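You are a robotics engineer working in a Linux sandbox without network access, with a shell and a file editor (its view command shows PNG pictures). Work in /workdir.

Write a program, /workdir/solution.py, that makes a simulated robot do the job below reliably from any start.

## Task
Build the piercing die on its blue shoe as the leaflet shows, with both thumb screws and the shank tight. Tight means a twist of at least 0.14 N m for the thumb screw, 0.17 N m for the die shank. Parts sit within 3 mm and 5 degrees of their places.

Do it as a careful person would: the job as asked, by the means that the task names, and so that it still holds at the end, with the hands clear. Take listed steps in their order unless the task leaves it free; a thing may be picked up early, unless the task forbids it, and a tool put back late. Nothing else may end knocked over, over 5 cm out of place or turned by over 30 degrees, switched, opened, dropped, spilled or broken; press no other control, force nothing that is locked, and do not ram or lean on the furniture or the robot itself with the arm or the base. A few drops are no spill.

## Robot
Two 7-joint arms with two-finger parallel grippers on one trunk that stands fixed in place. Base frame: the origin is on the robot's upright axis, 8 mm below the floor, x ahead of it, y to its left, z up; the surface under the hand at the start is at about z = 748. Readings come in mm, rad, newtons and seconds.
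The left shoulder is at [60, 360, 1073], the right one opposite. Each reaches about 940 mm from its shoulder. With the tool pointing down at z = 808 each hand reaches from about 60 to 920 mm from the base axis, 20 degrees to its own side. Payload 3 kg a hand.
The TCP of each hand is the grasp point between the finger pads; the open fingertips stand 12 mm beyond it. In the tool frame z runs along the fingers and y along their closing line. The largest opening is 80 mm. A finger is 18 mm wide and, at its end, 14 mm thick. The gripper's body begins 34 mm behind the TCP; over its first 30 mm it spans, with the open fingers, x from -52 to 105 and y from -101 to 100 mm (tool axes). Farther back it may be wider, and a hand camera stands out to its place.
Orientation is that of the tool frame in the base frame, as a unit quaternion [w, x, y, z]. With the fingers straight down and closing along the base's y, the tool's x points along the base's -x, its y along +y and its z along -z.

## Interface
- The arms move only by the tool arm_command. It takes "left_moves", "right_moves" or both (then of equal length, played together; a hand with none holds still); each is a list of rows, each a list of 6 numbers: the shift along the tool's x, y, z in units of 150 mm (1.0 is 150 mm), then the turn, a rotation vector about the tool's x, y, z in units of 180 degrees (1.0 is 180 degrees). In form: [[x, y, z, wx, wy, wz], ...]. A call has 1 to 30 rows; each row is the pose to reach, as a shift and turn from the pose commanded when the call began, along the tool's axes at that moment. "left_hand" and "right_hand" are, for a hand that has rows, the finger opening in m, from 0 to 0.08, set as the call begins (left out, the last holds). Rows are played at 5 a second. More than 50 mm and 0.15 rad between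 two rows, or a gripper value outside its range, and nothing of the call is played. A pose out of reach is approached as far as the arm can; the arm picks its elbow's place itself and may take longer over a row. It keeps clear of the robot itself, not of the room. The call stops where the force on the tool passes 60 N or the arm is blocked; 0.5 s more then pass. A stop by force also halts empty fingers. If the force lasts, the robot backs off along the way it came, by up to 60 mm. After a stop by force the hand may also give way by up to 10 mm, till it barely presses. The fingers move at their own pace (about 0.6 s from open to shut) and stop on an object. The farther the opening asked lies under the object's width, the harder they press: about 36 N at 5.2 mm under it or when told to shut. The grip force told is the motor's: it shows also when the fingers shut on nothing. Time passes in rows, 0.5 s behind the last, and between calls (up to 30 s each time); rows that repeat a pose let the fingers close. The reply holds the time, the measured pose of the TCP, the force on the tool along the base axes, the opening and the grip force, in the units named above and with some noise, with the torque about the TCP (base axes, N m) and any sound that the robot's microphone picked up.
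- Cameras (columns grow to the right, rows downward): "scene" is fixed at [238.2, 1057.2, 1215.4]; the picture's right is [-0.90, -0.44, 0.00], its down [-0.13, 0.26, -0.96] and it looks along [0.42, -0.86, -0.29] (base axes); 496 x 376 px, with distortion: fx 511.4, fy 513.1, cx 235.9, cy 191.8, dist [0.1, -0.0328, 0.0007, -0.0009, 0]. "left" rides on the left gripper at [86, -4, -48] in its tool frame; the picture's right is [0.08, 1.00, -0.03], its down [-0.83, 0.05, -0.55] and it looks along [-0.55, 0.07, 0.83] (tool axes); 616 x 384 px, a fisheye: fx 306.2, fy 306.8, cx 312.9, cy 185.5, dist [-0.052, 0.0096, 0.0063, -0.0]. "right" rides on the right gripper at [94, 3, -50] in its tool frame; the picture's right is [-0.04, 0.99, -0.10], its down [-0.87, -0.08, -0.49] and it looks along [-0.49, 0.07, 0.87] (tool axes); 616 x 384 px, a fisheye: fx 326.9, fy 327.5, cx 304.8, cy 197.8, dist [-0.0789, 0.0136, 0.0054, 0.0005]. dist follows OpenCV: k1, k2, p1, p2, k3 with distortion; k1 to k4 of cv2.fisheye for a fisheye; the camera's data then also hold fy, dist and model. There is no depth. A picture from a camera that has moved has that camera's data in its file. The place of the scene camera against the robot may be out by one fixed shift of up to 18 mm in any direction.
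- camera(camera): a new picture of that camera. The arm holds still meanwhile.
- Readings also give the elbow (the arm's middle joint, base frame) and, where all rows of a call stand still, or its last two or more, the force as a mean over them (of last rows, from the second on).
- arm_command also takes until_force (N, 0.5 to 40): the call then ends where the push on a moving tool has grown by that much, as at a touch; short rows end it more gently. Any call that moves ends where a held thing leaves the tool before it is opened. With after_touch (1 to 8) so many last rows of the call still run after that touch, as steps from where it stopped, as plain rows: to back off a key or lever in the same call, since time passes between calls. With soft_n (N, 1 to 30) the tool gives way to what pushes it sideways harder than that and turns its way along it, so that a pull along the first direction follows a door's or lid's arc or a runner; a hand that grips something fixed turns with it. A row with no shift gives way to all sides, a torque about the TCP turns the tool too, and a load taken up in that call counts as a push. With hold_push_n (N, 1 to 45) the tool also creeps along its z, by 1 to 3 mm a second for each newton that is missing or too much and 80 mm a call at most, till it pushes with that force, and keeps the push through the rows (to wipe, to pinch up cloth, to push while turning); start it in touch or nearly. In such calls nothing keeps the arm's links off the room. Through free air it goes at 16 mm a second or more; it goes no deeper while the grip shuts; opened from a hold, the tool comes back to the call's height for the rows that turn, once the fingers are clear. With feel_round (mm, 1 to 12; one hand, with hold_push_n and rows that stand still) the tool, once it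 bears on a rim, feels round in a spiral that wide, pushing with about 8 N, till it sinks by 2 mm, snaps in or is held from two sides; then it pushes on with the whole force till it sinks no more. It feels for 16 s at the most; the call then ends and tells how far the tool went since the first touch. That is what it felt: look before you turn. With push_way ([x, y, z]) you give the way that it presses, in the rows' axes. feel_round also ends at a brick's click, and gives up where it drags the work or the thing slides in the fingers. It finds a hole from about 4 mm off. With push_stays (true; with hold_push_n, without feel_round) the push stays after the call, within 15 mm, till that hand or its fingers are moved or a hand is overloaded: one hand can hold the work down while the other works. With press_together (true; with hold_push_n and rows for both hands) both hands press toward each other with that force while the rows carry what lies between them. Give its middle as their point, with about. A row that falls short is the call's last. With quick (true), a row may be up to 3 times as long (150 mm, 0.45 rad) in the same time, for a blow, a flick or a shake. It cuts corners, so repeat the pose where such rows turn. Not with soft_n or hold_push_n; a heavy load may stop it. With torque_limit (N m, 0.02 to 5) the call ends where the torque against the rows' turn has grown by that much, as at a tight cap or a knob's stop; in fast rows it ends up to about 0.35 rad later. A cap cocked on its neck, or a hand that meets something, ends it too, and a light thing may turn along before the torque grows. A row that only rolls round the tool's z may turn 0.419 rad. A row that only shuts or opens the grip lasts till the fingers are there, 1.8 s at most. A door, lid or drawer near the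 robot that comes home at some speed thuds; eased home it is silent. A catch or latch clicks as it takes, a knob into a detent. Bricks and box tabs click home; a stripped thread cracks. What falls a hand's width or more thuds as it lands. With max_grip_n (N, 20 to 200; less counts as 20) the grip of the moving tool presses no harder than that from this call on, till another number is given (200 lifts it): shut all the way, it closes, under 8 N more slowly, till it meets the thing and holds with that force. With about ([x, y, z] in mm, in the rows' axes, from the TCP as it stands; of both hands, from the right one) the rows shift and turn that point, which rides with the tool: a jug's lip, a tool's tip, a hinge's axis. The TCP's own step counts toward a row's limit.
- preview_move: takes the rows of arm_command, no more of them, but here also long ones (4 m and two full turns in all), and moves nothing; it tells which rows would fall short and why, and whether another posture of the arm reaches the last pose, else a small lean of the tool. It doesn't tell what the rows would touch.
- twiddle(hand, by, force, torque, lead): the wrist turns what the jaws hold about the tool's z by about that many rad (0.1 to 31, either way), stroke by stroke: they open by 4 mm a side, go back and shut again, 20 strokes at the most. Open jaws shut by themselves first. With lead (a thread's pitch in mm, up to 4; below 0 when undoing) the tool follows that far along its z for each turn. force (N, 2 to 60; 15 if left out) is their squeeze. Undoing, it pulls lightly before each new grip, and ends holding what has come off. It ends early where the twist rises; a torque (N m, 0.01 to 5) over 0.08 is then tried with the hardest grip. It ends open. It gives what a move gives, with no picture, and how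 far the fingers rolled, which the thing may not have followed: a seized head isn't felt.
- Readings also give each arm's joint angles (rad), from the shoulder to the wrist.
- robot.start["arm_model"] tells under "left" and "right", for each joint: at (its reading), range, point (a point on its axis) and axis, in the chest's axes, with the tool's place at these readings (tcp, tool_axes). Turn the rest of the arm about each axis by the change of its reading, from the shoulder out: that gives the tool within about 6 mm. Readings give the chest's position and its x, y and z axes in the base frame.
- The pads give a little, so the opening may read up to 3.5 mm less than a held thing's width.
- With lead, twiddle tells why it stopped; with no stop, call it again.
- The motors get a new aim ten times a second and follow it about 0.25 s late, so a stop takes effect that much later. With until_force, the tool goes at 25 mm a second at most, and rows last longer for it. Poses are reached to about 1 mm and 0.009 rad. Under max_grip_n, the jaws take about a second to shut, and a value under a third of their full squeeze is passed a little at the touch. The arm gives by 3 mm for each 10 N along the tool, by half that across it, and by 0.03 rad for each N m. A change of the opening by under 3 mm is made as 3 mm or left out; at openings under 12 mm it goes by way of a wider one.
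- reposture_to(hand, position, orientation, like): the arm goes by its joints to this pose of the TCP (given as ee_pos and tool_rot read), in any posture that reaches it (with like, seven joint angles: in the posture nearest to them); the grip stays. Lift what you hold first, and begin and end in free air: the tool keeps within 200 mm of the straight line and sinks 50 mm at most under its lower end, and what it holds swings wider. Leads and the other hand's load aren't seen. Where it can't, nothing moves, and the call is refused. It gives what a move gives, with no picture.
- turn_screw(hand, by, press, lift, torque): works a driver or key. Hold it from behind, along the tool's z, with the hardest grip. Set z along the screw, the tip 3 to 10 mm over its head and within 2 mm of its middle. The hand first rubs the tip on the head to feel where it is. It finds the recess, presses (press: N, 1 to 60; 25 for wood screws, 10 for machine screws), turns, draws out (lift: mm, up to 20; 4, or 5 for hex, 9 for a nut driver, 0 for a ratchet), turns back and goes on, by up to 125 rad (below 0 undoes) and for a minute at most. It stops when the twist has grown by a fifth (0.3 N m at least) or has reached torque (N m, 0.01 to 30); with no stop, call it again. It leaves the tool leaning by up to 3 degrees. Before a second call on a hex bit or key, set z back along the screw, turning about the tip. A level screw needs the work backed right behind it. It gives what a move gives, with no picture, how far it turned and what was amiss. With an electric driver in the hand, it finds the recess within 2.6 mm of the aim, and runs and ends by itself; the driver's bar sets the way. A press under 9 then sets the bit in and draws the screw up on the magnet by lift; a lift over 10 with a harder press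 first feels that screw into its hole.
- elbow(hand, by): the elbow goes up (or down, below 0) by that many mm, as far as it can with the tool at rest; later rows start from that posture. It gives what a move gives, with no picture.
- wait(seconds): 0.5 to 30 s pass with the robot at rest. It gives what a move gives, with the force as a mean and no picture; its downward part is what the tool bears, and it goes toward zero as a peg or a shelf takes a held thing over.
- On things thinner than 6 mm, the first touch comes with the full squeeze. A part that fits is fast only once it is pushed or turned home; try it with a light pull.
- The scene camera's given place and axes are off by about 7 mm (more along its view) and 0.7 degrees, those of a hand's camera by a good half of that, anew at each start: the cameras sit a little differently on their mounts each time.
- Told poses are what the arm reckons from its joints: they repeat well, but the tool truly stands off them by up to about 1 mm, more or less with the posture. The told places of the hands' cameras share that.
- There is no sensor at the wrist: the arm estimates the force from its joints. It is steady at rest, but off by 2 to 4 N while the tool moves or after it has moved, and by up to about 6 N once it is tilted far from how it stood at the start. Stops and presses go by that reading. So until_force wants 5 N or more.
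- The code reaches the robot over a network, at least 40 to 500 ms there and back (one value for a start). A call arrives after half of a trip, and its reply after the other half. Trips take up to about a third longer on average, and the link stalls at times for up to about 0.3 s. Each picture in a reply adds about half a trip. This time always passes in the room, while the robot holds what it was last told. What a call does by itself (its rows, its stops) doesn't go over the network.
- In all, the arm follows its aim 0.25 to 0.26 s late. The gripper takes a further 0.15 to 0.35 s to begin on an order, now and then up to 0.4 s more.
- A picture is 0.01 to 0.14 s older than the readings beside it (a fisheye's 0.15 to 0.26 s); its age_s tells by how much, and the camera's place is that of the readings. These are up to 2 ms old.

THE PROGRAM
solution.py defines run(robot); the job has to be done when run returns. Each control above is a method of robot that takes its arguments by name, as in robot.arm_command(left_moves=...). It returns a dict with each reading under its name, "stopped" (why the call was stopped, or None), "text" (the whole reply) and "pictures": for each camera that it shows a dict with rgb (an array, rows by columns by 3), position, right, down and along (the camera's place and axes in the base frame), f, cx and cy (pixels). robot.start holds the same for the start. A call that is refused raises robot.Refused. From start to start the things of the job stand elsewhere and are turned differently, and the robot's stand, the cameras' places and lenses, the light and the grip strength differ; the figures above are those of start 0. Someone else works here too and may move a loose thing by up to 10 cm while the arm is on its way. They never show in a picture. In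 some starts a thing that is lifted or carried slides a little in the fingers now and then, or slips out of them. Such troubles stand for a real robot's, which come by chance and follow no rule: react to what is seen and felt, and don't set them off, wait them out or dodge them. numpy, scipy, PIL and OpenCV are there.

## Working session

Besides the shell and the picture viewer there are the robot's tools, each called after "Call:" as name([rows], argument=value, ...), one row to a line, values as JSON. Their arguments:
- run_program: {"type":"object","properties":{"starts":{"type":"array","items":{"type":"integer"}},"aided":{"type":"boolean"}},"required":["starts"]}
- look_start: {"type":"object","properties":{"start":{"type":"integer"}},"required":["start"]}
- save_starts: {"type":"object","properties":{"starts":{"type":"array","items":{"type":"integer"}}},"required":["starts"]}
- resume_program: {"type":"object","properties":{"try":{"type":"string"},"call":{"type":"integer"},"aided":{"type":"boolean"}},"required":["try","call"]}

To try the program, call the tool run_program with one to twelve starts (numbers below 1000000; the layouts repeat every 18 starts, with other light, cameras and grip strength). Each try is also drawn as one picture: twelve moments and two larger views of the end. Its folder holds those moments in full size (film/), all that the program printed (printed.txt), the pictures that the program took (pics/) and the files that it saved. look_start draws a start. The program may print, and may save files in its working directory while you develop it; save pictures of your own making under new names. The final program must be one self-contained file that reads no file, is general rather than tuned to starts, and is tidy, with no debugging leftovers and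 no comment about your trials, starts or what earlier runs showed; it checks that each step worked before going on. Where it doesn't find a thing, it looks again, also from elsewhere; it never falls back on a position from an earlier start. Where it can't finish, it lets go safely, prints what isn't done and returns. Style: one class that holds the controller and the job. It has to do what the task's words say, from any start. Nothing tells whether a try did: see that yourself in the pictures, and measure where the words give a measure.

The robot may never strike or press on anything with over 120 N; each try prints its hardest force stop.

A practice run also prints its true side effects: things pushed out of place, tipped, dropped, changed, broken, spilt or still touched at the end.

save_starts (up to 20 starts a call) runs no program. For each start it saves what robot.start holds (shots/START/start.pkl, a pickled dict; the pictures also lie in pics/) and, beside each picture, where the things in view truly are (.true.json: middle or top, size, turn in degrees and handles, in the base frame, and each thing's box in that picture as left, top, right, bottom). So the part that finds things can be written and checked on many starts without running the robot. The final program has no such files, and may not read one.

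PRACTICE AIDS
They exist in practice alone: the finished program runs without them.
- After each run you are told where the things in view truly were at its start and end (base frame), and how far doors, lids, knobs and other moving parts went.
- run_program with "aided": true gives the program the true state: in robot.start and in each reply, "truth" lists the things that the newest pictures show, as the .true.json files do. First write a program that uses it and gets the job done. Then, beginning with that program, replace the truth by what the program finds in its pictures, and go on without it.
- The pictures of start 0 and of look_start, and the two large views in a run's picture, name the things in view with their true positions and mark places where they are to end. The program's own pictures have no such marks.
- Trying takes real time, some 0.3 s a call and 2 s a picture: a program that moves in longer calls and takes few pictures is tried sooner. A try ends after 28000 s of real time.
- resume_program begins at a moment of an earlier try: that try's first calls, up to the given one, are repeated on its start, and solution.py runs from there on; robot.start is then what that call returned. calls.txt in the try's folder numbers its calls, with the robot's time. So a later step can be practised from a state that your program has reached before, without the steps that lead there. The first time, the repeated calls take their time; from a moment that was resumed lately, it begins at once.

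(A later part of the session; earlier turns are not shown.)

```bash
cd /workdir; cat dev/p4_arm.py; cat dev/t_slip.py
```

```text
class Failure(Exception):
    """A step that did not work."""


class DieBuilder:
    """Drives the two arms and does the job."""

    def __init__(self, robot):
        self.robot = robot
        self.reading = robot.start
        chest = np.array(robot.start['chest position'])
        self.shoulder = {h: chest + robot.start['arm_model'][h]['point'][0] for h in HANDS}
        self.aim = {h: self.tool(h) for h in HANDS}         # the commanded pose, as far as known
        self.aim_age = {h: 1 for h in HANDS}
        self.held = {h: None for h in HANDS}
        self.parked = set()
        self.unreached = {h: [] for h in HANDS}
        self.eyes, self.vain_eyes = [], []                  # the cameras' places in this step, and in its failed tries
        self.correction = {h: None for h in HANDS}
        self.latest = {h: self.view_of(robot.start, h, None) for h in HANDS}
        self.seats = [Record(kind=kind, place=place, base=base, top=top, meet=meet, short=short, part=None, proud=None)
                      for kind, places, base, top, meet, short in STEPS for place in places]
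        self.parts = [Record(kind=seat.kind, pose=None, floor=None, ground=None, last=None, missed=False,
                             seat=None, grip=None, width=None) for seat in self.seats]
        self.shoe, self.block, self.leaflet = (Record(kind=kind, pose=None) for kind in ('shoe', 'block', 'leaflet'))
        self.things = [self.shoe, self.block, self.leaflet, *self.parts]
        self.bench = None                                   # the corners of its outline
        self.level, self.scale = BENCH_LEVEL, 0.96          # first guesses; the survey measures both

    # ------------------------------------------------------------------------ readings

    def tool(self, hand):
        w, x, y, z = self.reading[hand + '_tool_rot']
        return frame(Rotation.from_quat([x, y, z, w]).as_matrix(), self.reading[hand + '_ee_pos'])

    def gap(self, hand):
        return self.reading[hand + '_finger_gap']

    def force(self, hand):
        return np.array(self.reading[hand + '_contact_force'])

    def joints(self, hand):
        return np.array(self.reading[hand + '_joint angles'])

    def winding(self, hand):
        """How far the joints that turn an arm about its own length are from their middles."""
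        return np.abs(self.joints(hand)[[0, 2, 4]]).max()

    def view_of(self, reply, hand, green):
        return make_view(reply['pictures'][hand], hand, self.tool(hand), self.gap(hand), self.correction[hand], green)

    def picture(self, hand):
        self.latest[hand] = self.view_of(self.robot.camera(camera=hand), hand, self.latest[hand].green)
        self.eyes.append(self.latest[hand].camera[:2, 3])
        self.notice_moves(self.latest[hand])
        return self.latest[hand]

    # ------------------------------------------------------------------------ reach and room

    def wrist(self, hand, tools, toward=None):
        """Where the wrist lies when it is turned toward the shoulder or a given way, and the way to it."""
        axis = tools[..., :3, 2]
        flange = tools[..., :3, 3] - 207 * axis
        toward = self.shoulder[hand] - flange if toward is None else toward
        way = unit(toward - axis * np.sum(toward * axis, -1, keepdims=True))
        return flange + 88 * way, way

    def forearm(self, hand, tools):
        """The way from the wrist to the raised elbow."""
        arm = self.shoulder[hand] - self.wrist(hand, tools)[0]
        cos = np.minimum((norm(arm) ** 2 + FOREARM ** 2 - UPPER_ARM ** 2) / (2 * norm(arm) * FOREARM), 1)[..., None]
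        return cos * unit(arm) + np.sqrt(1 - cos ** 2) * unit(UP - unit(arm) * unit(arm)[..., 2:])

    def stretch(self, hand, tools):
        return norm(self.wrist(hand, tools)[0] - self.shoulder[hand])

    def twist(self, hand, tools):
        """The last joint's angle from the middle of its range, anticlockwise from above."""
        way = self.wrist(hand, tools)[1]
        angle = np.arctan2(np.sum(way * tools[..., :3, 1], -1), np.sum(way * tools[..., :3, 0], -1))
        return wrap(angle + SIDE[hand] * np.pi / 4)

    def bend(self, hand, tools):
        """How far the hand is bent up from the line of the forearm."""
        outward = unit((self.wrist(hand, tools)[0] - self.shoulder[hand]) * (1, 1, 0))
        of_hand, of_forearm = (np.arctan2(np.sum(way * outward, -1), -way[..., 2])
                               for way in (tools[..., :3, 2], -self.forearm(hand, tools)))
        return of_hand - of_forearm

    def strain(self, hand, tools):
        """A cost that grows toward the limits of an arm and is infinite beyond them."""
        stretch, twist, bend = self.stretch(hand, tools), np.abs(self.twist(hand, tools)), self.bend(hand, tools)
        cost = (ramp(stretch, FULL_STRETCH - 25, FULL_STRETCH) ** 2 + ramp(bend, 0.15, 0.33)
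                + 0.5 * ramp(twist, 1.9, 2.65) + 0.03 * twist)
        for pose in self.unreached[hand]:
            alike = (norm(tools[..., :3, 3] - pose[:3, 3]) < 100) & (norm(tools[..., :3, 0] - pose[:3, 0]) < 0.5)
            cost = cost + 3 * alike
        return np.where((stretch < FULL_STRETCH) & (twist < 2.65) & (bend < 0.33), cost, np.inf)

    def obstacles(self, without=(), also=()):
        rows = [(0, 0, 0, 0, 0, 0, 0), *also]
        for thing in self.things:
            if thing.pose is not None and not any(thing is other for other in (*without, *self.held.values())):
                rows += prisms(thing.kind, thing.pose, self.scale)
        return np.array(rows)

    def safe_height(self):
        """A height above all that may be there without being known; what has fallen may lie on other things."""
        def top(part):
            shape = SHAPES[part.kind]
            if part.last is None:
                return self.level + shape.length
            return shape.length + max(thing.pose[2, 3] + 15 * (not shape.round) for thing in self.bearers([part]))

        return max([self.level + 20, *map(top, self.lost_parts())]) + 15

    def bearers(self, parts):
        """What parts can come to rest on: any of them on a slab, and a slab also on pins and posts."""
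        flat = not all(SHAPES[part.kind].round for part in parts)
        return [thing for thing in (self.shoe, self.block, *self.parts)
                if thing.pose is not None and (flat or not SHAPES[thing.kind].round)]

    def load_points(self, hand):
        part = self.held[hand]
        return placed(part.grip, np.vstack(solids(part.kind, self.scale))) if part else np.zeros((0, 3))

    def arm_balls(self, hand, tool, points):
        """The hand's points and the forearm, at both likely places of the wrist, as centres and radii."""
        forearm = self.forearm(hand, tool)
        centres = [placed(tool, [*points, -140 * UP, -200 * UP])]
        for wrist, way in (self.wrist(hand, tool), self.wrist(hand, tool, forearm + 0.2 * UP)):
            centres.append(wrist + FOREARM_BALLS[:, :2] @ (forearm, SIDE[hand] * np.cross(way, tool[:3, 2])))
        return np.vstack(centres), np.r_[np.zeros(len(points)), 58, 55, np.tile(FOREARM_BALLS[:, 2], 2)]

    def clearance(self, hand, tool, points, obstacles):
        centres, radii = self.arm_balls(hand, tool, points)
        ahead = (centres - tool[:3, 3]) @ tool[:3, 2]
        under_arm = (centres[:, 2] - radii)[radii > 0].min() - 25
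        near = obstacles[plan_distance(tool[:3, 3], obstacles) < np.where(obstacles[:, 6] > under_arm, 450, 150)]
        flat = plan_distance(centres, np.vstack([obstacles[:1], near]))
        above = centres[:, 2, None] - np.r_[0, near[:, 6]]
        apart = np.hypot(np.maximum(flat, 0), np.maximum(above, 0)) + np.minimum(np.maximum(flat, above), 0)
        apart += np.clip(4 * above, 0, 6) * (ahead > 0)[:, None]        # fingertips may pass low
        over_bench = centres[:, 2] - radii - self.level + 50 * (ahead > -8)
        return min((apart - radii[:, None]).min(), over_bench.min())

    def crowding(self, hand, tool, points, obstacles):
        room = self.clearance(hand, tool, points, obstacles)
        return 1.5 * (1 - ramp(room, 1, 9)) ** 2 if room > 1 else np.inf

    def choose_pose(self, hands, tools, gap, costs=0., onward=0., without=(), also=()):
        """The hand and the one of some poses that is the easiest to reach and has room."""
        obstacles, body, options = self.obstacles(without, also), hand_points(gap), []
        for hand in hands:
            turn = np.abs(self.twist(hand, tools) - self.twist(hand, self.aim[hand]))
            strain = np.maximum(self.strain(hand, tools), self.strain(hand, shifted(tools, onward)))
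            effort = costs + strain + 0.05 * turn + 0.4 * (hand in self.parked)
            i, cost = self.cheapest(effort, lambda i: self.crowding(hand, tools[i], body, obstacles))
            options.append((cost, hand, i))
        _, hand, i = min(options)
        if i is None:
            raise Failure(f'no hand gets to {tools[0, :3, 3].round()}')
        return hand, tools[i]

    def cheapest(self, costs, surcharge):
        """The index with the lowest cost plus surcharge(index), and that sum; few are worked out."""
        best, lowest = None, np.inf
        for i in np.argsort(costs)[:1500]:
            if costs[i] >= lowest:
                break
            total = costs[i] + surcharge(i)
            if total < lowest:
                best, lowest = i, total
        return best, lowest

    # ------------------------------------------------------------------------ moving

    def rows(self, hand, poses):
        steps = np.linalg.inv(self.aim[hand]) @ np.array(poses)
        return np.c_[steps[:, :3, 3] / 150, rotvec(steps[:, :3, :3]) / np.pi]

    def play(self, hand, poses, **options):
        """Sends poses of the tool as rows; False where the arm stopped early."""
        for first in range(0, len(poses), 30):
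            some, start = poses[first:first + 30], self.aim[hand]
            self.reading = self.robot.arm_command(**{hand + '_moves': self.rows(hand, some).tolist()}, **options)
            self.track_aim(hand, start, some[-1], options)
            self.check_hold(hand)
            if 'leant on' in self.reading['text']:
                self.unreached[hand].append(some[-1])
            if self.reading['stopped'] or 'out of reach' in self.reading['text']:
                return False
        return True

    def check_hold(self, hand):
        part = self.held[hand]
        if part is not None and self.gap(hand) < max(part.width - 6, 2):
            self.held[hand], part.pose, part.last = None, None, self.tool(hand)[:3, 3]
            raise Failure(f'the {part.kind} slipped out of the fingers')

    def track_aim(self, hand, start, end, options):
        """Rows count from the commanded pose, which the replies do not give: keep up with it."""
        tool, text = self.tool(hand), self.reading['text']
        yielding = 'hold_push_n' in options or 'soft_n' in options
        if "row's line" in text and not yielding:
            way = unit(end[:3, 3] - start[:3, 3])
            self.aim[hand] = shifted(end, way * ((tool[:3, 3] - end[:3, 3]) @ way))
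        elif self.reading['stopped'] or 'out of reach' in text or yielding:
            self.aim[hand], self.aim_age[hand] = tool, 1
        else:
            self.aim[hand] = end

    def blend_aim(self, hand):
        """In free air the tool scatters about the commanded pose, which sharpens its estimate."""
        self.aim_age[hand] = min(self.aim_age[hand] + 1, 8)
        error = np.linalg.inv(self.aim[hand]) @ self.tool(hand)
        gain = 1 if norm(error[:3, 3]) > 3 else 1 / self.aim_age[hand]
        self.aim[hand] = self.aim[hand] @ frame(rotation(gain * rotvec(error[:3, :3])), gain * error[:3, 3])

    def sweep(self, hand, start, end, shares):
        """Poses between two, turning the way that the last joint's range allows."""
        def split(pose):
            axis = np.cross(-UP, pose[:3, 2])
            swing = unit(axis) * np.arctan2(norm(axis), -pose[2, 2])
            return swing, heading(-(rotation(-swing) @ pose[:3, 0]))

        (swing, yaw), (end_swing, end_yaw) = split(start), split(end)
        twist = self.twist(hand, end) - self.twist(hand, start)
        turn = twist + wrap(end_yaw - yaw - twist)
        return [frame(rotation(swing + s * (end_swing - swing)) @ attitude(yaw + s * turn),
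                      start[:3, 3] + s * (end[:3, 3] - start[:3, 3])) for s in shares]

    def path(self, hand, start, end, step=45.):
        """Rows from one pose to another that start and end gently."""
        probe = np.array(self.sweep(hand, start, end, np.linspace(0, 1, 9)))
        turn = 8 * norm(rotvec(probe[:-1, :3, :3].transpose(0, 2, 1) @ probe[1:, :3, :3])).max()
        full = max(norm(end[:3, 3] - start[:3, 3]) / step, turn / 0.14)
        speeds = np.r_[0.5, np.ones(int(np.ceil(full)) - 1), 0.5] if full > 0.3 else np.ones(1)
        return self.sweep(hand, start, end, np.cumsum(speeds) / speeds.sum())

    def route(self, hand, goals, step=45.):
        legs = zip((self.aim[hand], *goals), goals)
        return [pose for start, end in legs for pose in self.path(hand, start, end, step)]

    def in_reach(self, hand, *goals):
        poses = self.route(hand, goals)
        rows = self.rows(hand, poses[::-(len(poses) // 30 + 1)][::-1])
        for before, row in zip(rows, rows[1:]):         # a preview wants turns that run on past 180 degrees
            row[3:] = min((row[3:], row[3:] - 2 * unit(row[3:])), key=lambda turn: norm(turn - before[3:]))
        return 'fall short' not in self.robot.preview_move(**{hand + '_moves': rows.tolist()})['text']

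    def move(self, hand, *goals, step=45., rest=0, **options):
        poses = self.route(hand, goals, step)
        return self.play(hand, poses + poses[-1:] * rest, **options)

    def shift(self, hand, way, **options):
        return self.move(hand, shifted(self.aim[hand], way), **options)

    def go_over(self, hand, goal, rest):
        """Goes up, across and down to a pose, over everything known; False where it falls short."""
        start, obstacles = self.aim[hand], self.obstacles()
        points = np.vstack([hand_points(self.gap(hand)), self.load_points(hand)])
        height = max(start[2, 3], goal[2, 3])
        slant_is_free = True
        for pose in self.sweep(hand, start, goal, np.linspace(0, 1, 3 * len(self.path(hand, start, goal)))):
            centres, radii = self.arm_balls(hand, pose, points)
            beside = plan_distance(centres, obstacles) < radii[:, None] + 18
            floor = np.where(beside, obstacles[:, 6], self.safe_height() - 20).max(1)
            lack = (floor + 15 + radii - centres[:, 2]).max()
            height, slant_is_free = max(height, pose[2, 3] + lack), slant_is_free and lack < -50
        over = [] if slant_is_free else [shifted(pose, UP * (height - pose[2, 3])) for pose in (start, goal)]
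        for attempt in range(2 if self.in_reach(hand, *over, goal) else 0):
            self.parked.discard(hand)
            self.move(hand, *over[attempt:], goal, step=25 if self.held[hand] else 45, rest=rest)
            if self.reading['stopped'] or 'leant on' in self.reading['text'] or norm(self.force(hand)) > 22:
                raise Failure(f'the {hand} arm met something on its way')
            self.blend_aim(hand)
            error = np.linalg.inv(goal) @ self.tool(hand)
            if norm(error[:3, 3]) < 4 and norm(rotvec(error[:3, :3])) < 0.03:
                return True
        self.note('UNREACHED', hand, goal[:3, 3], goal[:3, 2], goal[:3, 0], self.stretch(hand, goal), self.twist(hand, goal), self.joints(hand))
        return False

    def travel(self, hand, goal):
        """The same with the other arm out of the way; an arm that is wound up or stuck starts afresh."""
        self.park(OTHER[hand])
        if self.held[hand] is None and self.winding(hand) > 1.8:
            self.park(hand)
        arrived = self.go_over(hand, goal, 3)
        if not arrived and hand not in self.parked:
            self.park(hand)
            arrived = self.go_over(hand, goal, 3)
        if not arrived:
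            self.unreached[hand].append(goal)
        return arrived

    def reach(self, hand, goal):
        if not self.travel(hand, goal):
            raise Failure(f'the {hand} arm does not reach {goal[:3, 3].round()}')

    def park(self, hand):
        """Takes an arm out of the way and into a plain posture."""
        if hand not in self.parked:
            home = self.shoulder[hand] + (350, 210 * SIDE[hand], -50)
            if not self.go_over(hand, frame(DOWN, home), 0) or self.winding(hand) > 0.9:
                self.note('REPOSTURE', hand, self.joints(hand))
                self.shift(hand, (home - self.aim[hand][:3, 3]) * UP, step=25)
                self.reading = self.robot.reposture_to(hand=hand, position=home.tolist(), orientation=[0, 0, 1, 0],
                                                       like=list(self.robot.start[hand + '_joint angles']))
                self.aim[hand], self.aim_age[hand] = self.tool(hand), 1
            self.parked.add(hand)

    def settle(self, hand, point, target, tolerance=0.5):
        """Brings a point of the tool gently to a target, with nudges that take out the arm's scatter."""
        for gain in (1, 0.6, 0.5, 0.5):
            error = target - placed(self.tool(hand), point)
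            self.note('  stage', -error, self.force(hand))
            if norm(error[:2]) < tolerance and abs(error[2]) < 0.6:
                break
            if not self.shift(hand, gain * error, step=12, rest=1, until_force=10):
                return False
        return True

    def press_way(self, hand, inward=0.):
        """Downward in the tool's axes. A loaded arm creeps outward, so a firm push is aimed inward."""
        toward = unit((self.shoulder[hand] - self.aim[hand][:3, 3]) * (1, 1, 0))
        return (self.aim[hand][:3, :3].T @ unit(inward * toward - UP)).tolist()

    def lower(self, hand, depth):
        """Goes down by depth at most; True where it touched something."""
        return not self.shift(hand, -depth * UP, step=3, until_force=7)

    def bear_down(self, hand, force):
        """Loads a touching tool by the arm's own give, so that it sinks only a little if it slips off."""
        for _ in range(4):
            self.shift(hand, (self.force(hand)[2] - force) * ARM_GIVE * UP, step=1.5)
            self.note('  bear', self.force(hand), self.tool(hand)[:3, 3])

    def press(self, hand, force, poses=None, **options):
        way = self.press_way(hand, 0 if options else 0.15)
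        self.play(hand, poses or [self.aim[hand]] * 7, hold_push_n=force, push_way=way, **options)

    def wring(self, hand, force, point, angles):
        """Presses while turning to and fro about a point of the tool, as far as there is room."""
        pivot = frame(pos=placed(self.aim[hand], point))
        body, obstacles = hand_points(self.gap(hand)), self.obstacles()

        def turned_by(angle):
            return pivot @ frame(spin(angle)) @ np.linalg.inv(pivot) @ self.aim[hand]

        def has_room(angle):
            return min(self.clearance(hand, turned_by(a), body, obstacles) for a in (angle, -angle)) > 1

        angle = next(filter(has_room, angles), angles[-1])
        self.press(hand, force, [turned_by(angle * np.sin(np.pi * row / 6)) for row in (0, *range(13), 0)])

    def set_gap(self, hand, gap):
        self.play(hand, [self.aim[hand]], **{hand + '_hand': float(np.clip(gap, 0, 80)) / 1000})

LAST = 99
_rng = np.random.default_rng()
_play, _pick = DieBuilder.play, DieBuilder.pick
P = {'post': 0.3, 'die plate': 0.4, 'punch': 0.7, 'dowel': 0.25, 'spring': 0.2, 'button': 0.4, 'screw': 0.3, 'stop pin': 0.4}
def pick2(self, part, goal, plan):
    self.slip = int(_rng.integers(4, 26)) if not getattr(part, 'slipped', 0) and _rng.random() < P.get(part.kind, 0.25) else None
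    if part.kind == 'button' and self.slip:
        self.slip = None; part.slipped = 1; _pick(self, part, goal, plan); hand = plan.hand
        _, places, costs = next(self.bench_places(part, 0)); places = places[np.argsort(costs)[:60]]; places = places[_rng.permutation(len(places))]
        tools = frame(np.array([attitude(y, -1.05) for y in _rng.uniform(0, 6.3, 12)])[:, None], places + 45 * UP).reshape(-1, 4, 4)
        _, tool = self.choose_pose([hand], tools, 30); self.reach(hand, tool)
        self.set_gap(hand, 25); self.set_gap(hand, 25); self.note('INJECT', part.kind, 'tilted', tool[:3, 3]); self.set_gap(hand, 0); self.set_gap(hand, 0)
        return
    _pick(self, part, goal, plan)
def play2(self, hand, poses, **options):
    part = self.held[hand]
    if part is not None and not options and getattr(self, 'slip', None) is not None:
        k = self.slip; self.slip -= len(poses)
        if self.slip < 0:
            self.slip = None; part.slipped = 1
            if k: _play(self, hand, poses[:k])
            _play(self, hand, poses[k:k + 4], **{hand + '_hand': (part.width + 8) / 1000})
            self.note('INJECT', part.kind, self.tool(hand)[:3, 3], placed(self.tool(hand), self.load_points(hand))[:, 2].min() - self.level)
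            self.set_gap(hand, 0); self.set_gap(hand, 0)
    return _play(self, hand, poses, **options)
DieBuilder.play, DieBuilder.pick = play2, pick2
DieBuilder.tighten = lambda self, seat: None
def run(robot):
    b = DieBuilder(Spy(robot))
    try:
        b.attempt(b.survey, tries=2); b.checkpoint('survey'); home = b.shoe.pose
        def guarded(step, *a):
            try:
                b.attempt(step, *a, tries=6); return True
            except (Failure, robot.Refused) as f:
                b.note('GIVEUP', f)
                with suppress(Failure): b.let_go()
                b.parts = [p for p in b.parts if p.pose is not None]
        guarded(b.bring_shoe_near) or guarded(b.bring_shoe_near)
        lying = [p for p in b.loose_parts() if abs(p.pose[2, 2]) < 0.5]
        if lying and _rng.random() < 0.6:
            try: b.attempt(b.nudge, max(lying, key=lambda p: p.pose[0, 3]), tries=1)
            except Failure as f: b.note('GIVEUP', f)
        for seat in b.seats:
            if any(s.part is None and (s.kind == seat.base or (s.kind, seat.kind) in (('post', 'spring'), ('spring', 'punch plate'))) for s in b.seats) or not b.loose_parts(seat.kind): continue
            b.checkpoint(seat.kind); guarded(b.complete, seat)
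        guarded(b.drag, b.shoe, home, 22, False)
    except Exception:
        b.note(traceback.format_exc())
    import resource; b.note('MEM', resource.getrusage(0).ru_maxrss // 1000)
```

```bash
cd /workdir; cat ev; ls runs | tail -12; ./ev 037_start344 0 4000 | cut -c1-170 | head -70
```

```text
#!/bin/sh
awk -v a=$2 -v b=$3 '{n=substr($1,2)+0; if(n>=a&&n<=b) print}' /workdir/runs/$1/log.txt | grep -E "INJECT|NUDGE|FAILURE|GIVEUP|DOUBT|\] found|confirm|set down|relay|SEATED${4:+|$4}" | sed 's/ t[0-9]* r[0-9]*\]/]/; s/  */ /g; s/np.float64//g; s/\([0-9]\.[0-9][0-9]\)[0-9]*/\1/g; s/\([0-9][0-9]\)\.[0-9]*/\1/g' | cut -c1-${W:-110}
035_start315
035_start316
035_start317
037_start336
037_start337
037_start338
037_start339
037_start340
037_start341
037_start342
037_start343
037_start344
[87] found punch plate 0.98 [ 845 -113 755] 1.00 0 
[87] found top plate 0.96 [ 733 -119 753] 1.00 0 
[87] found die plate 0.98 [633 104 757] 1.00 0 
[87] found stripper 0.98 [ 630 -174 752] 1.00 0 
[87] found spring 0.74 [ 729 -303 802] 1.00 0 
[87] found spring 0.63 [ 774 -229 802] 1.00 0 
[87] found screw 0.68 [631 177 752] 0.00 0 
[87] found screw 0.67 [519 290 752] 0.00 0 
[87] found stop pin 0.49 [845 253 777] 1.00 0 
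[87] found shank 0.56 [588 214 754] 0.00 0 
[87] found button 0.92 [842 112 757] 1.00 0 
[87] found button 0.76 [564 36 757] 1.00 0 
[94] found die plate 0.99 [634 105 757] 1.00 0 
[94] confirm die plate 1.00 [0.99 0.99] [634 105 757] [ 0.03 -0.01 -0.03]
[97] confirm die plate 0.99 [0.98 0.99 0.99] [634 105 757] [-0.12 0.15 0.17]
[106] set down die plate [605 -95 757] [-0.1 0.03 -0.25]
[164] confirm dowel 0.82 [0.73 0.81] [642 342 783] [ 0.42 -0.74 -0.41]
[167] confirm dowel 0.82 [0.7 0.83 0.78] [642 342 783] [ 0. -0.05 -0.11]
[175] INJECT dowel [659 88 828] 51
[176] FAILURE the dowel slipped out of the fingers
[184] found dowel 0.41 [635 182 750] 0.30 -1 
[196] confirm dowel 0.72 [0.74 0.65] [637 387 783] [ 0.66 -0.03 -0.55]
[199] confirm dowel 0.75 [0.61 0.75 0.83] [637 387 783] [-0.08 -0.1 -0.07]
[217] SEATED dowel 0.89 -0.57 -0.28 [(0.9)]
[217] relay? dowel None ((9.78), (4.91))
[224] found dowel 0.34 [620 225 745] 0.00 -1 
[224] confirm dowel 0.77 [0.78 0.78] [621 226 745] [0.66 0.45 0.22]
[227] confirm dowel 0.76 [0.77 0.77 0.78] [631 189 745] [0.08 0.05 0.15]
[236] set down dowel [513 469 746] [-0.06 -0.34 -0.53]
[251] found dowel 0.65 [513 469 745] 0.00 0 
[251] confirm dowel 0.84 [0.84 0.9 ] [513 469 745] [-0.05 0.04 -0.23]
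[251] FAILURE no grip serves the dowel as it lies
[253] relay? dowel None ((9.07), (4.91))
[259] found dowel 0.57 [486 496 745] 0.00 0 
[259] confirm dowel 0.77 [0.77 0.87] [486 496 745] [-0.09 0.05 -0.38]
[262] confirm dowel 0.77 [0.76 0.85 0.82] [513 469 745] [-0.07 -0.16 -0.1 ]
[271] set down dowel [513 470 746] [-0.22 -0.08 -1.45]
[286] found dowel 0.60 [513 469 745] 0.00 0 
[286] confirm dowel 0.77 [0.85 0.77] [512 469 745] [-0.74 -0.59 -0.16]
[286] FAILURE no grip serves the dowel as it lies
[288] relay? dowel None ((9.07), (4.91))
[294] found dowel 0.61 [514 470 746] 0.00 0 
[294] confirm dowel 0.80 [0.81 0.87] [514 470 745] [-0.06 -0.17 -0.26]
[297] confirm dowel 0.81 [0.82 0.89 0.83] [513 470 745] [-0.25 -0.1 -0.44]
[305] set down dowel [513 470 746] [ 0.19 -0.25 -1.05]
[320] found dowel 0.68 [514 470 745] 0.00 0 
[320] confirm dowel 0.86 [0.92 0.86] [513 470 745] [-0.56 -0. -0.64]
[320] FAILURE no grip serves the dowel as it lies
[322] relay? dowel None ((9.87), (4.91))
[328] found dowel 0.63 [486 497 745] 0.00 0 
[328] confirm dowel 0.81 [0.88 0.85] [486 497 745 ] [ 0.07 0.05 -0.27]
[331] confirm dowel 0.81 [0.84 0.85 0.81] [513 470 745] [-0.1 -0.22 -0.1 ]
[340] set down dowel [513 470 746] [ 0.34 0.11 -1.29]
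[355] found dowel 0.69 [486 499 745] 0.00 0 
[355] confirm dowel 0.86 [0.86 0.9 ] [486 499 745] [-0.11 -0.11 -0.37]
[355] FAILURE no grip serves the dowel as it lies
[357] relay? dowel None ((9.11), (4.92))
[363] found dowel 0.62 [486 499 745] 0.00 0 
[363] confirm dowel 0.80 [0.83 0.84] [486 498 745] [ 0.04 -0.2 -0.29]
[366] confirm dowel 0.80 [0.83 0.85 0.81] [513 471 745] [ 0.02 -0.04 -0.23]
[375] set down dowel [515 479 746] [ 0.28 0.16 -1.32]
[390] found dowel 0.60 [514 479 746] 0.00 0 
[390] confirm dowel 0.77 [0.77 0.87] [515 479 745] [ 0.66 -0.03 -0.38]
[390] FAILURE no grip serves the dowel as it lies
[392] relay? dowel None ((9.09), (4.91))
[398] found dowel 0.69 [514 517 745] 0.00 0 
[398] confirm dowel 0.88 [0.94 0.89] [514 517 744] [ 0.08 0.09 -0.79]
[401] confirm dowel 0.80 [0.92 0.86 0.81] [515 478 744] [ 0.74 -0.41 0.17]
[410] set down dowel [513 470 746] [ 0.01 -0.02 -1.55]
[425] found dowel 0.65 [486 498 745] 0.00 0 
```

```bash
cd /workdir; ./ev 037_start344 425 4000 | grep -E "stop pin|post|GIVEUP" | cut -c1-130 | head -70
```

```text
[425] GIVEUP no grip serves the dowel as it lies
[592] found stop pin 0.61 [846 254 778] 1.00 0 
[592] confirm stop pin 0.78 [0.89 0.63] [846 254 777] [ 0.02 -0. -0.09]
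[595] confirm stop pin 0.86 [0.88 0.74 0.89] [846 254 776] [-0.02 -0.04 -1.02]
[603] INJECT stop pin [811 202 826] 51
[604] FAILURE the stop pin slipped out of the fingers
[612] found stop pin 0.60 [822 217 748 ] 0.00 0 
[612] relay? stop pin 5.80 ((8.13), (4.72))
[618] found stop pin 0.59 [822 218 748] 0.00 0 
[618] confirm stop pin 0.77 [0.81 0.7 ] [822 218 748] [ 0.15 -0.12 -0.2 ]
[621] confirm stop pin 0.78 [0.8 0.73 0.77] [822 217 748] [-0.02 -0.21 -0.14]
[632] set down stop pin [802 188 749 ] [ 0.27 -0.34 -1.08]
[648] found stop pin 0.54 [805 185 748] 0.00 0 
[648] confirm stop pin 0.77 [0.78 0.74] [805 185 748] [-0.07 0.17 -0.33]
[651] confirm stop pin 0.76 [0.73 0.73 0.8 ] [805 185 747] [-0.2 0.08 -0.16]
[661] FAILURE the stop pin slipped out of the fingers
[669] found stop pin 0.46 [829 187 741] -1.00 0 
[669] relay? stop pin None None
[669] NUDGE stop pin left [829 187 742] [ 0. 0. -1.] [-36 -15 0. ] [846 194 758] [ 0.16 0.07 -0.98] [-0.91 -0.
[682] found stop pin 0.44 [794 174 741] -1.00 0 
[682] relay? stop pin None None
[682] NUDGE stop pin left [794 174 742] [ 0. 0. -1.] [-15 -36 0. ] [793 196 756] [ 0. 0. -1.] [0.38 0.92 0. ]
[695] found stop pin 0.39 [781 141 741] -1.00 0 
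[695] relay? stop pin None None
[695] NUDGE stop pin left [781 141 742] [ 0. -0. -1.] [15 36 0. ] [773 122 756] [ 0. 0. -1.] [0.38 0.92 0. ]
[708] found stop pin 0.39 [794 174 741] -1.00 0 
[708] relay? stop pin None None
[708] NUDGE stop pin left [794 174 742] [ 0. 0. -1.] [ 0. -40 0.] [788 195 756] [ 0. 0. -1.] [-0. 1. 0.]
[721] found stop pin 0.38 [794 139 741] -1.00 0 
[721] FAILURE no grip brings the stop pin to its seat
[723] relay? stop pin None None
[723] NUDGE stop pin left [794 139 742] [ 0. -0. -1.] [ 0. 40 0.] [794 119 756] [ 0. 0. -1.] [0. 1. 0.]
[739] found stop pin 0.42 [794 174 742] -1.00 0 
[739] relay? stop pin None None
[739] NUDGE stop pin left [794 174 742] [ 0. -0. -1.] [-15 -36 0. ] [793 197 756] [ 0. 0. -1.] [0.38 0.92 0. ]
[754] found stop pin 0.37 [782 142 741] -1.00 0 
[754] relay? stop pin None None
[754] NUDGE stop pin left [782 142 742] [ 0. 0. -1.] [15 36 0. ] [774 123 756] [ 0. 0. -1.] [0.38 0.92 0. ]
[768] found stop pin 0.41 [795 174 741] -1.00 0 
[768] relay? stop pin None None
[768] NUDGE stop pin left [795 174 742] [ 0. -0. -1.] [-15 -36 0. ] [794 197 756] [ 0. 0. -1.] [0.38 0.92 0. ]
[781] found stop pin 0.36 [782 141 741] -1.00 0 
[781] FAILURE no grip brings the stop pin to its seat
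[783] relay? stop pin None None
[783] NUDGE stop pin left [782 141 742] [ 0. 0. -1.] [15 36 0. ] [774 122 756] [ 0. 0. -1.] [0.38 0.92 0. ]
[796] found stop pin 0.39 [795 174 742 ] -1.00 0 
[796] relay? stop pin None None
[796] NUDGE stop pin left [795 174 742] [ 0. 0. -1.] [-15 -36 0. ] [794 197 756] [ 0. 0. -1.] [0.38 0.92 0. ]
[809] found stop pin 0.42 [782 142 741] -1.00 0 
[809] relay? stop pin None None
[809] NUDGE stop pin left [782 142 742] [ 0. 0. -1.] [15 36 0. ] [774 123 756] [ 0. 0. -1.] [0.38 0.92 0. ]
[825] found stop pin 0.40 [795 175 742] -1.00 0 
[825] relay? stop pin None None
[825] NUDGE stop pin left [795 175 742] [ 0. 0. -1.] [-15 -36 0. ] [794 198 756] [ 0. 0. -1.] [0.38 0.92 0. ]
[838] found stop pin 0.40 [781 142 741] -1.00 0 
[838] FAILURE no grip brings the stop pin to its seat
[838] GIVEUP no grip brings the stop pin to its seat
[1027] confirm post 0.85 [0.46 0.93] [684 383 856] [ 0.43 0.12 -0.24]
[1030] confirm post 0.92 [0.9 0.92 0.89] [685 384 855] [ 0.38 0.01 -0.38]
[1038] INJECT post [673 155 974] 129
[1039] FAILURE the post slipped out of the fingers
[1047] found post 0.33 [628 202 771] 0.00 22 
[1047] relay? post 3.91 ((5.61), (2.31))
[1053] confirm post 0.48 [0.62 0.48] [628 202 771] [-0.31 0.33 0. ]
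[1053] FAILURE the post is no longer where it was
[1061] found post 0.41 [632 229 750 ] 0.00 0 
[1073] confirm post 0.94 [0.93 0.91] [691 332 856] [ 0.9 0.08 -0.5 ]
[1076] confirm post 0.93 [0.93 0.91 0.91] [691 332 855] [ 0.01 -0.02 -0.3 ]
[1084] INJECT post [671 120 887] 41
[1085] FAILURE the post slipped out of the fingers
```

```bash
cd /workdir; cat dev/lib.py; cat tmp/t45.py; cat build.sh; ls runs/037_start344/ runs/037_start344/v | head -30; cat tmp/cover.py
```

```text
import sys, glob, pickle, os, json
import numpy as np, cv2
from types import SimpleNamespace as Record
np.set_printoptions(precision=2, suppress=True, linewidth=200)
src = ''.join(open(f).read() for f in sorted(glob.glob('/workdir/dev/p[1-9]*.py')))
exec(src, globals())
sys.path.insert(0, '/workdir/dev')
from sheet import sheet
_G = {}
def load(path, correction=None):
    d, state, truth = pickle.load(open(path, 'rb'))
    v = Record(**d); v.rgb = cv2.imdecode(v.rgb, 1)
    if correction is not None: v.camera = calibrated(v, correction[v.hand]) if correction[v.hand] is not None else v.told
    elif state['correction'][v.hand] is None: v.camera = v.told
    v.shades, v.grain = shades(v.rgb)
    v.free = free_of_hand(v, v.gap)
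    if not hasattr(v, 'green'):
        key = os.path.dirname(path), v.hand
        if key not in _G:
            for f in sorted(glob.glob(key[0] + '/*.pkl'))[2::4]:
                w = Record(**pickle.load(open(f, 'rb'))[0])
                if w.hand == v.hand: w.rgb = cv2.imdecode(w.rgb, 1); w.free = free_of_hand(w, w.gap); _G[key] = bench_green(w); break
        v.green = _G[key]
    v.colours = {k: np.float16(x) for k, x in colours(v).items()}; v.state = state; v.truth = truth
    return v
def load_run(d, final=True):
    files = sorted(glob.glob(d + '/v/*.pkl'))
    st = pickle.load(open(files[-1], 'rb'))[1]
    return [load(f, st['correction'] if final else None) for f in files], Record(**st)
def ortho(v, pose, hx, hy, res=0.4):
    xs = np.arange(-hx, hx, res); ys = np.arange(hy, -hy, -res)
    g = np.stack(list(np.meshgrid(xs, ys)) + [np.zeros((len(ys), len(xs)))], -1)
    return sample(v.rgb, project(v, g @ pose[:3, :3].T + pose[:3, 3]))
NAMES = {'dowel pin': 'dowel', 'guide post': 'post', 'die plate': 'die plate', 'die button': 'button', 'stripper plate': 'stripper',
         'lift spring': 'spring', 'punch plate': 'punch plate', 'headed punch': 'punch', 'top plate': 'top plate', 'stop pin': 'stop pin', 'thumb screw': 'screw', 'die shank': 'shank'}
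import collections; NAMES = collections.defaultdict(lambda: 'other', NAMES)
def truths(views):
    out = {}
    for v in views:
        t = v.truth
        if isinstance(t, dict): t = t.get('things', t)
        for x in t or []:
            out[(x['name'], tuple(np.round(np.array(x['centre'][:2]) / 6)))] = x
    res = []
    for x in out.values():
        if not any(y['name'] == x['name'] and norm(np.array(y['centre']) - x['centre']) < 4 for y in res): res.append(x)
    return res
def crop(v, kind, pose, scale, size=250, draw=True, margin=1.15, edges=None):
    shape = SHAPES[kind]
    eye = placed(np.linalg.inv(pose), v.camera[:3, 3]) / scale
    pts = (turned_outline(shape, eye) if shape.round else slab_outline(shape))[0]
    px = project(v, placed(pose, pts * scale))
    c = (px.max(0) + px.min(0)) / 2; z = size / (max(np.ptp(px, axis=0)) * margin + 12)
    M = np.array([[z, 0, size / 2 - z * c[0]], [0, z, size / 2 - z * c[1]]])
    rgb = (255 * (v.rgb / 255.) ** 0.7 * (0.75 + 0.25 * v.free[..., None])).astype('uint8')
    im = cv2.warpAffine(rgb, M, (size, size), flags=cv2.INTER_CUBIC)
    if draw:
        for p in px * z + M[:, 2]: cv2.circle(im, tuple((p * 16).round().astype(int)), 12, (255, 0, 255), -1, cv2.LINE_AA, 4)
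    if edges is not None:
        for p in edges.pixels * z + M[:, 2]: cv2.circle(im, tuple((p * 16).round().astype(int)), 10, (0, 255, 255), -1, cv2.LINE_AA, 4)
    return im
def closes(d):
    out = {}
    for l in open(d + '/log.txt'):
        if ' close ' in l:
            n, i = map(int, l.split()[-2:]); out.setdefault(i, []).append(load(f'{d}/v/{n:04d}.pkl'))
    return out
def restore(d, n=None, verbose=False):
    files = sorted(glob.glob(f'{d}/c/*.pkl'))
    f = (files[0] if files else sorted(glob.glob(d + '/v/*.pkl'))[-1]) if n is None else f'{d}/v/{n:04d}.pkl' if os.path.exists(f'{d}/v/{n:04d}.pkl') else f'{d}/c/{n:04d}.pkl'
    state = pickle.load(open(f, 'rb'))[1]
    for p in state['parts']:
        for k, x in dict(ground='bench', missed=False, last=None, width=None).items(): vars(p).setdefault(k, x)
        if not isinstance(p.ground, list): p.ground = ['wood'] if p.ground is None else [] if p.ground == 'bench' else [p.ground]
    b = DieBuilder.__new__(DieBuilder); vars(b).update(state); b.note = print if verbose else (lambda *a: None)
    b.latest = {}; vars(b).setdefault('eyes', []); vars(b).setdefault('vain_eyes', [])
    for f in sorted(glob.glob(d + '/v/*.pkl'))[:5:4]:
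        v = load(f, b.correction); b.latest[v.hand] = v
    return b
def hand_truth(d):
    """per held picture: truth centre minus believed centre (tool axes), truth tilt minus believed tilt"""
    out = []
    for f in sorted(glob.glob(d + '/v/*.pkl')):
        v, st, T = pickle.load(open(f, 'rb')); part = st['held'][v['hand']]
        if part is None or not T: continue
        pose = v['tool'] @ part.grip; c = placed(pose, (0, 0, -SHAPES[part.kind].length * st['scale'] / 2))
        t = min(T, key=lambda t: norm(t['centre'] - c))
        if norm(t['centre'] - c) < 25: out.append((v['n'], part.kind, (t['centre'] - c) @ v['tool'][:3, :3], t['tilt'] - np.degrees(np.arccos(pose[2, 2].clip(-1, 1)))))
    return out
def draw_map(b, extra=(), lo=(430, -620), hi=(1060, 620), z=0.8):
    im = np.full((int((hi[0] - lo[0]) * z), int((hi[1] - lo[1]) * z), 3), 255, np.uint8)
    px = lambda p: np.c_[(hi[1] - p[:, 1]) * z, (hi[0] - p[:, 0]) * z].round().astype(np.int32)
    cv2.polylines(im, [px(b.bench)], True, (0, 160, 0))
    for t in b.things:
        if t.pose is None: continue
        for x, y, yaw, hx, hy, r, top in prisms(t.kind, t.pose, b.scale)[:1 if t.kind == 'leaflet' else 9]:
            ring = (rim(hx, hy, 30)[:, None] + circle(r, 12)).reshape(-1, 3)
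            cv2.polylines(im, [cv2.convexHull(px(placed(frame(spin(yaw), (x, y, 0)), ring)))], True, (0, 0, 0), 1, cv2.LINE_AA)
        if t.kind not in ('dowel', 'punch'): cv2.putText(im, t.kind[:7], tuple(px(t.pose[None, :3, 3])[0] + (10, 0)), 0, 0.35, (200, 0, 0), 1, cv2.LINE_AA)
    for h in HANDS: cv2.circle(im, tuple(px(b.shoulder[h][None])[0]), int(755 * z), (150, 150, 255))
    for p in extra: cv2.polylines(im, [px(p)], True, (0, 0, 255))
    return im
def tidy_pic(f):
    p = json.load(open(f[:-3] + 'json')); p['rgb'] = cv2.imread(f)[..., ::-1].copy(); return p
def tidy_view(d, n, gap=80, correction=np.zeros(6)):
    fs = sorted(glob.glob(f'/workdir/runs/{d}/pics/*.png'), key=lambda f: int(f.split('/')[-1].split('_')[0]))
    f = next(f for f in fs if int(f.split('/')[-1].split('_')[0]) >= n and 'scene' not in f); hand = f.split('_')[-1][:-4]
    first = [g for g in fs if g.endswith(hand + '.png') and int(g.split('/')[-1].split('_')[0]) > 0][0]
    tool0 = frame(attitude(0, -0.1), (560, 390 * SIDE[hand], 1025))
    v0 = make_view(tidy_pic(first), hand, tool0, 80, None, None)
    told = make_view(tidy_pic(f), hand, tool0, 80, None, v0.green).told
    return make_view(tidy_pic(f), hand, told @ np.linalg.inv(v0.told) @ tool0, gap, correction, v0.green)
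def staged(src, level, scale, x, y, yaw, filled, loose={}):
    """a builder like that of debug run src, with the shoe elsewhere and the first seats filled"""
    b = restore('/workdir/runs/' + src); dz = level - b.level; b.level, b.scale = level, scale
    for t in b.things:
        if t.pose is not None: t.pose = shifted(t.pose, dz * UP)
        if getattr(t, 'floor', None): t.floor += dz
    b.shoe.pose = resting_pose('shoe', 0, scale, x, y, level, np.radians(yaw))
    for seat in b.seats[:filled]: b.occupy(seat, b.loose_parts(seat.kind)[0]); seat.proud = 0
    b.unreached = {h: [] for h in HANDS}
    return b
def tidy_survey(d, verbose=False):
    """replays the survey of a tidy run on its recorded pictures (without the touch)"""
    ns = sorted({int(f.split('/')[-1].split('_')[0]) for f in glob.glob(f'/workdir/runs/{d}/pics/*.png')})[1:]
    b = restore('/workdir/runs/029_start305', verbose=verbose); it = iter(ns)
    for t in b.things: t.pose = None
    b.correction = {h: None for h in HANDS}; b.level, b.scale = BENCH_LEVEL, 0.96
    b.picture = b.look = lambda hand, *a, **k: tidy_view(d, next(it), 80, b.correction[hand])
    b.set_gap = b.travel = b.feel_level = lambda *a: True; b.search_at = lambda *a, **k: None
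    b.survey()
    for k in ('picture', 'look', 'set_gap', 'travel', 'feel_level', 'search_at'): delattr(b, k)
    return b
import sys; A=sys.argv[1]; sys.argv=['',1,0,'x']
exec(open('/workdir/tmp/cover.py').read())
f=lambda p:p and (p.hand,float(round(p.cost,1)),p.pick[:3,2],float(round(p.width,1)))
ims=[]
class Done(Exception): pass
for seed,m,i in [(3,'bench,top',6),(3,'bench,top',7),(3,'bench,top',16),(4,'top,bench',29),(1,'bench,against,top',30),(1,'bench,against,top',13),(1,'bench,against,top',32),(1,'bench,against,top',14),(2,'against,top',14),(2,'against,top',55),(1,'bench,against,top',36),(2,'against,top',36)][int(A)::2]:
    modes=m.split(',')
    b,part,seat,info=case(i); print(info); trail=[]
    for k in range(3):
        t0=time.time()
        def note(*a):
            print('  ',*a,'%.0fs'%(time.time()-t0)); part.pose=shifted(part.pose,0.8*a[5]); trail.append(np.array([a[6],a[6]+a[5]])); raise Done
        b.note=note
        try: b.nudge(part)
        except Done: pass
        except Failure as e: print('  ',e,'%.0fs'%(time.time()-t0)); break
        p=b.plan(part,part,part); print('  ->',f(p),flush=True)
        if p: break
    ims.append(draw_map(b,trail,lo=(500,-400),hi=(1000,420),z=0.5))
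cv2.imwrite(f'tmp/map{A}.png',np.vstack(ims))
#!/bin/sh
# usage: build.sh test_file [run_dir call]
cd /workdir && cat dev/p[1-9]*.py dev/debug.py dev/$1 > solution.py
if [ -n "$2" ]; then python -c "
import base64,zlib,sys
print('RESUME =',base64.b64encode(zlib.compress(open('runs/$2/c/%04d.pkl'%$3,'rb').read())))" >> solution.py; fi
python -m py_compile solution.py && wc -l solution.py
runs/037_start344/:
c
calls.txt
film
film.png
log.txt
pics
printed.txt
solution.py
trace.txt
v

runs/037_start344/v:
0006.pkl
0009.pkl
0012.pkl
0015.pkl
0021.pkl
0024.pkl
0027.pkl
0030.pkl
0033.pkl
0036.pkl
0039.pkl
0042.pkl
0045.pkl
0049.pkl
0054.pkl
0057.pkl
0060.pkl
exec(open('/workdir/dev/lib.py').read())
import time, copy
seed=int(sys.argv[1]); N=int(sys.argv[2]); modes=sys.argv[3].split(',')
RUNS=['035_start310','035_start311','035_start313','035_start314','035_start316','029_start305','029_start299','029_start297','029_start293']
def stage(run, kind, rng):
    fs=sorted(glob.glob(f'runs/{run}/c/*.pkl')); opts=[]
    for f in fs[1:]:
        st=pickle.load(open(f,'rb'))[1]
        e=[s for s in st['seats'] if s.part is None]
        if e and e[0].kind==kind and all(p.pose is not None for p in st['parts']): opts.append(st)
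    if not opts: return None
    st=opts[rng.integers(len(opts))]
    b=DieBuilder.__new__(DieBuilder); vars(b).update(st); b.note=lambda *a:None
    b.unreached={h:[] for h in HANDS}
    for s in b.seats: s.short=next(r[5] for r in STEPS if r[0]==s.kind)
    return b
def case(i):
    rng=np.random.default_rng(seed*1000+i)
    kinds=['dowel','button','stop pin','screw','post','spring','punch','shank']
    kind=kinds[i%8]; mode=modes[(i//8)%len(modes)]
    while True:
        run=RUNS[rng.integers(len(RUNS))]; b=stage(run,kind,rng)
        if b: break
    part=b.loose_parts(kind)[0]; seat=b.open_seats()[0]; sh=SHAPES[kind]; L=sh.length*b.scale; R=sh.radius*b.scale
    tilt=tipped_tilt(kind) if rng.random()<0.7 and kind in ('screw','punch') else np.pi/2
    obs=b.obstacles([part])
    for _ in range(3000):
        floor=b.level; yaw=rng.uniform(0,6.283)
        if mode=='bench':
            s=rng.random(); xy=s*part.pose[:2,3]+(1-s)*b.shoe.pose[:2,3]+rng.normal(0,70,2)
        elif mode=='against':
            t=[b.shoe,b.block][int(rng.random()<0.3)]; h=SHAPES[t.kind].size[:2]*b.scale/2; ax=rng.integers(2); sg=rng.choice([-1,1])
            p=np.zeros(3); p[1-ax]=rng.uniform(-1,1)*h[1-ax]; sk=rng.normal(0,0.15); p[ax]=sg*(h[ax]+R+0.5+abs(np.sin(sk))*L/2)
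            xy=placed(t.pose,p)[:2]; yaw=heading(t.pose[:3,1-ax])+np.pi*rng.integers(2)+sk
        else:
            ts=[t for t in b.bearers([part]) if t is b.block or t is b.shoe or t.seat]; t=ts[rng.integers(len(ts))]; h=SHAPES[t.kind].size[:2]*b.scale/2
            xy=placed(t.pose,np.r_[rng.uniform(-1,1,2)*(h-3),0])[:2]; floor=t.pose[2,3]
        pose=resting_pose(kind,tilt,b.scale,*xy,floor,yaw)
        pts=placed(pose,np.vstack([circle(r*b.scale,8,z*b.scale) for a,c,r,_ in sh.steps for z in span(a,c,4)]))
        if plan_distance(pts,obs[obs[:,6]>floor+1.5]).min()>0 and b.inland(pts).min()>0: break
    else: return None
    part.pose,part.floor,part.last=pose,floor,pose[:3,3]
    return b,part,seat,(kind,mode,run,pose[:3,3].round(),round(floor-b.level),round(np.degrees(yaw)))
if __name__=='__main__' and N:
  for i in (range(N) if len(sys.argv)<5 else map(int,sys.argv[4:])):
    c=case(i)
    if not c: continue
    b,part,seat,info=c; t0=time.time()
    b.parts=[p for p in b.parts if p is part or p.kind!=part.kind or p.seat]
    p,plan=b.choose_part(seat); res='direct %.1f'%plan.cost if plan else None
    if not res:
        s=b.stopover(part,b.goal_of(seat)); res=s and 'stop %.1f'%s.cost
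    if not res:
        others=[o for o in b.things[3:] if o is not part and o.seat is None]
        res='ONLY-SELF' if b.plan(part,part,part) else 'free_up' if b.plan(part,part,part,without=others) else 'NONE'
    print(i,res,*info,'%.0fs'%(time.time()-t0),flush=True)
```

```bash
cd /workdir; grep -n "found stop pin 0.46" -B12 runs/037_start344/log.txt | cut -c1-150 | head -30; grep -E "^ *[0-9]+.*(66[0-9]|670)\." runs/037_start344/calls.txt | grep camera | head
```

```text
493-[653 t1304 r1162]   stage [ 0.41 -0.12 -0.48] [ 0.6 -2.1  2.8]
494-[653 t1304 r1162]   stage [ 0.41 -0.12 13.44] [ 0.6 -2.1  2.8]
495-[654 t1305 r1163]   stage [-0.7  -0.3   0.74] [ 0.8 -1.   2. ]
496-[655 t1307 r1163]   stage [-0.39  0.78 -0.46] [ 0.9 -1.6  1.6]
497-[656 t1308 r1164]   stage [ 0.31  0.08 -0.26] [ 0.3 -1.6  2. ]
498-[657 t1310 r1165] grip 11.600 13.150 [-6.37  0.    8.11] [ 0.3 -1.8  2. ]
499-[658 t1312 r1167] FAILURE no hand gets to [715.  81. 790.]
500-[661 t1319 r1180] FAILURE the stop pin slipped out of the fingers
501-[669 t1330 r1188] cand stop pin 0 0.215 0.424 826.800 184.700 0.000 0.987 1.000 0.144
502-[669 t1330 r1188] cand stop pin 2 0.278 0.495 834.300 181.700 0.000 0.988 1.000 0.185
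503-[669 t1330 r1188] cand stop pin 2 0.223 0.181 831.300 193.700 0.000 0.991 1.000 0.000
504-[669 t1330 r1188] cand stop pin 3 0.432 0.913 829.800 187.700 0.000 0.988 1.000 0.466
505:[669 t1330 r1189] found stop pin 0.466 [829.12 187.09 741.69] -1.000 0 
325 669.8 s camera
809 1663.4 s camera
1319 2664.1 s camera
1322 2670.2 s camera
1843 3662.3 s camera
```

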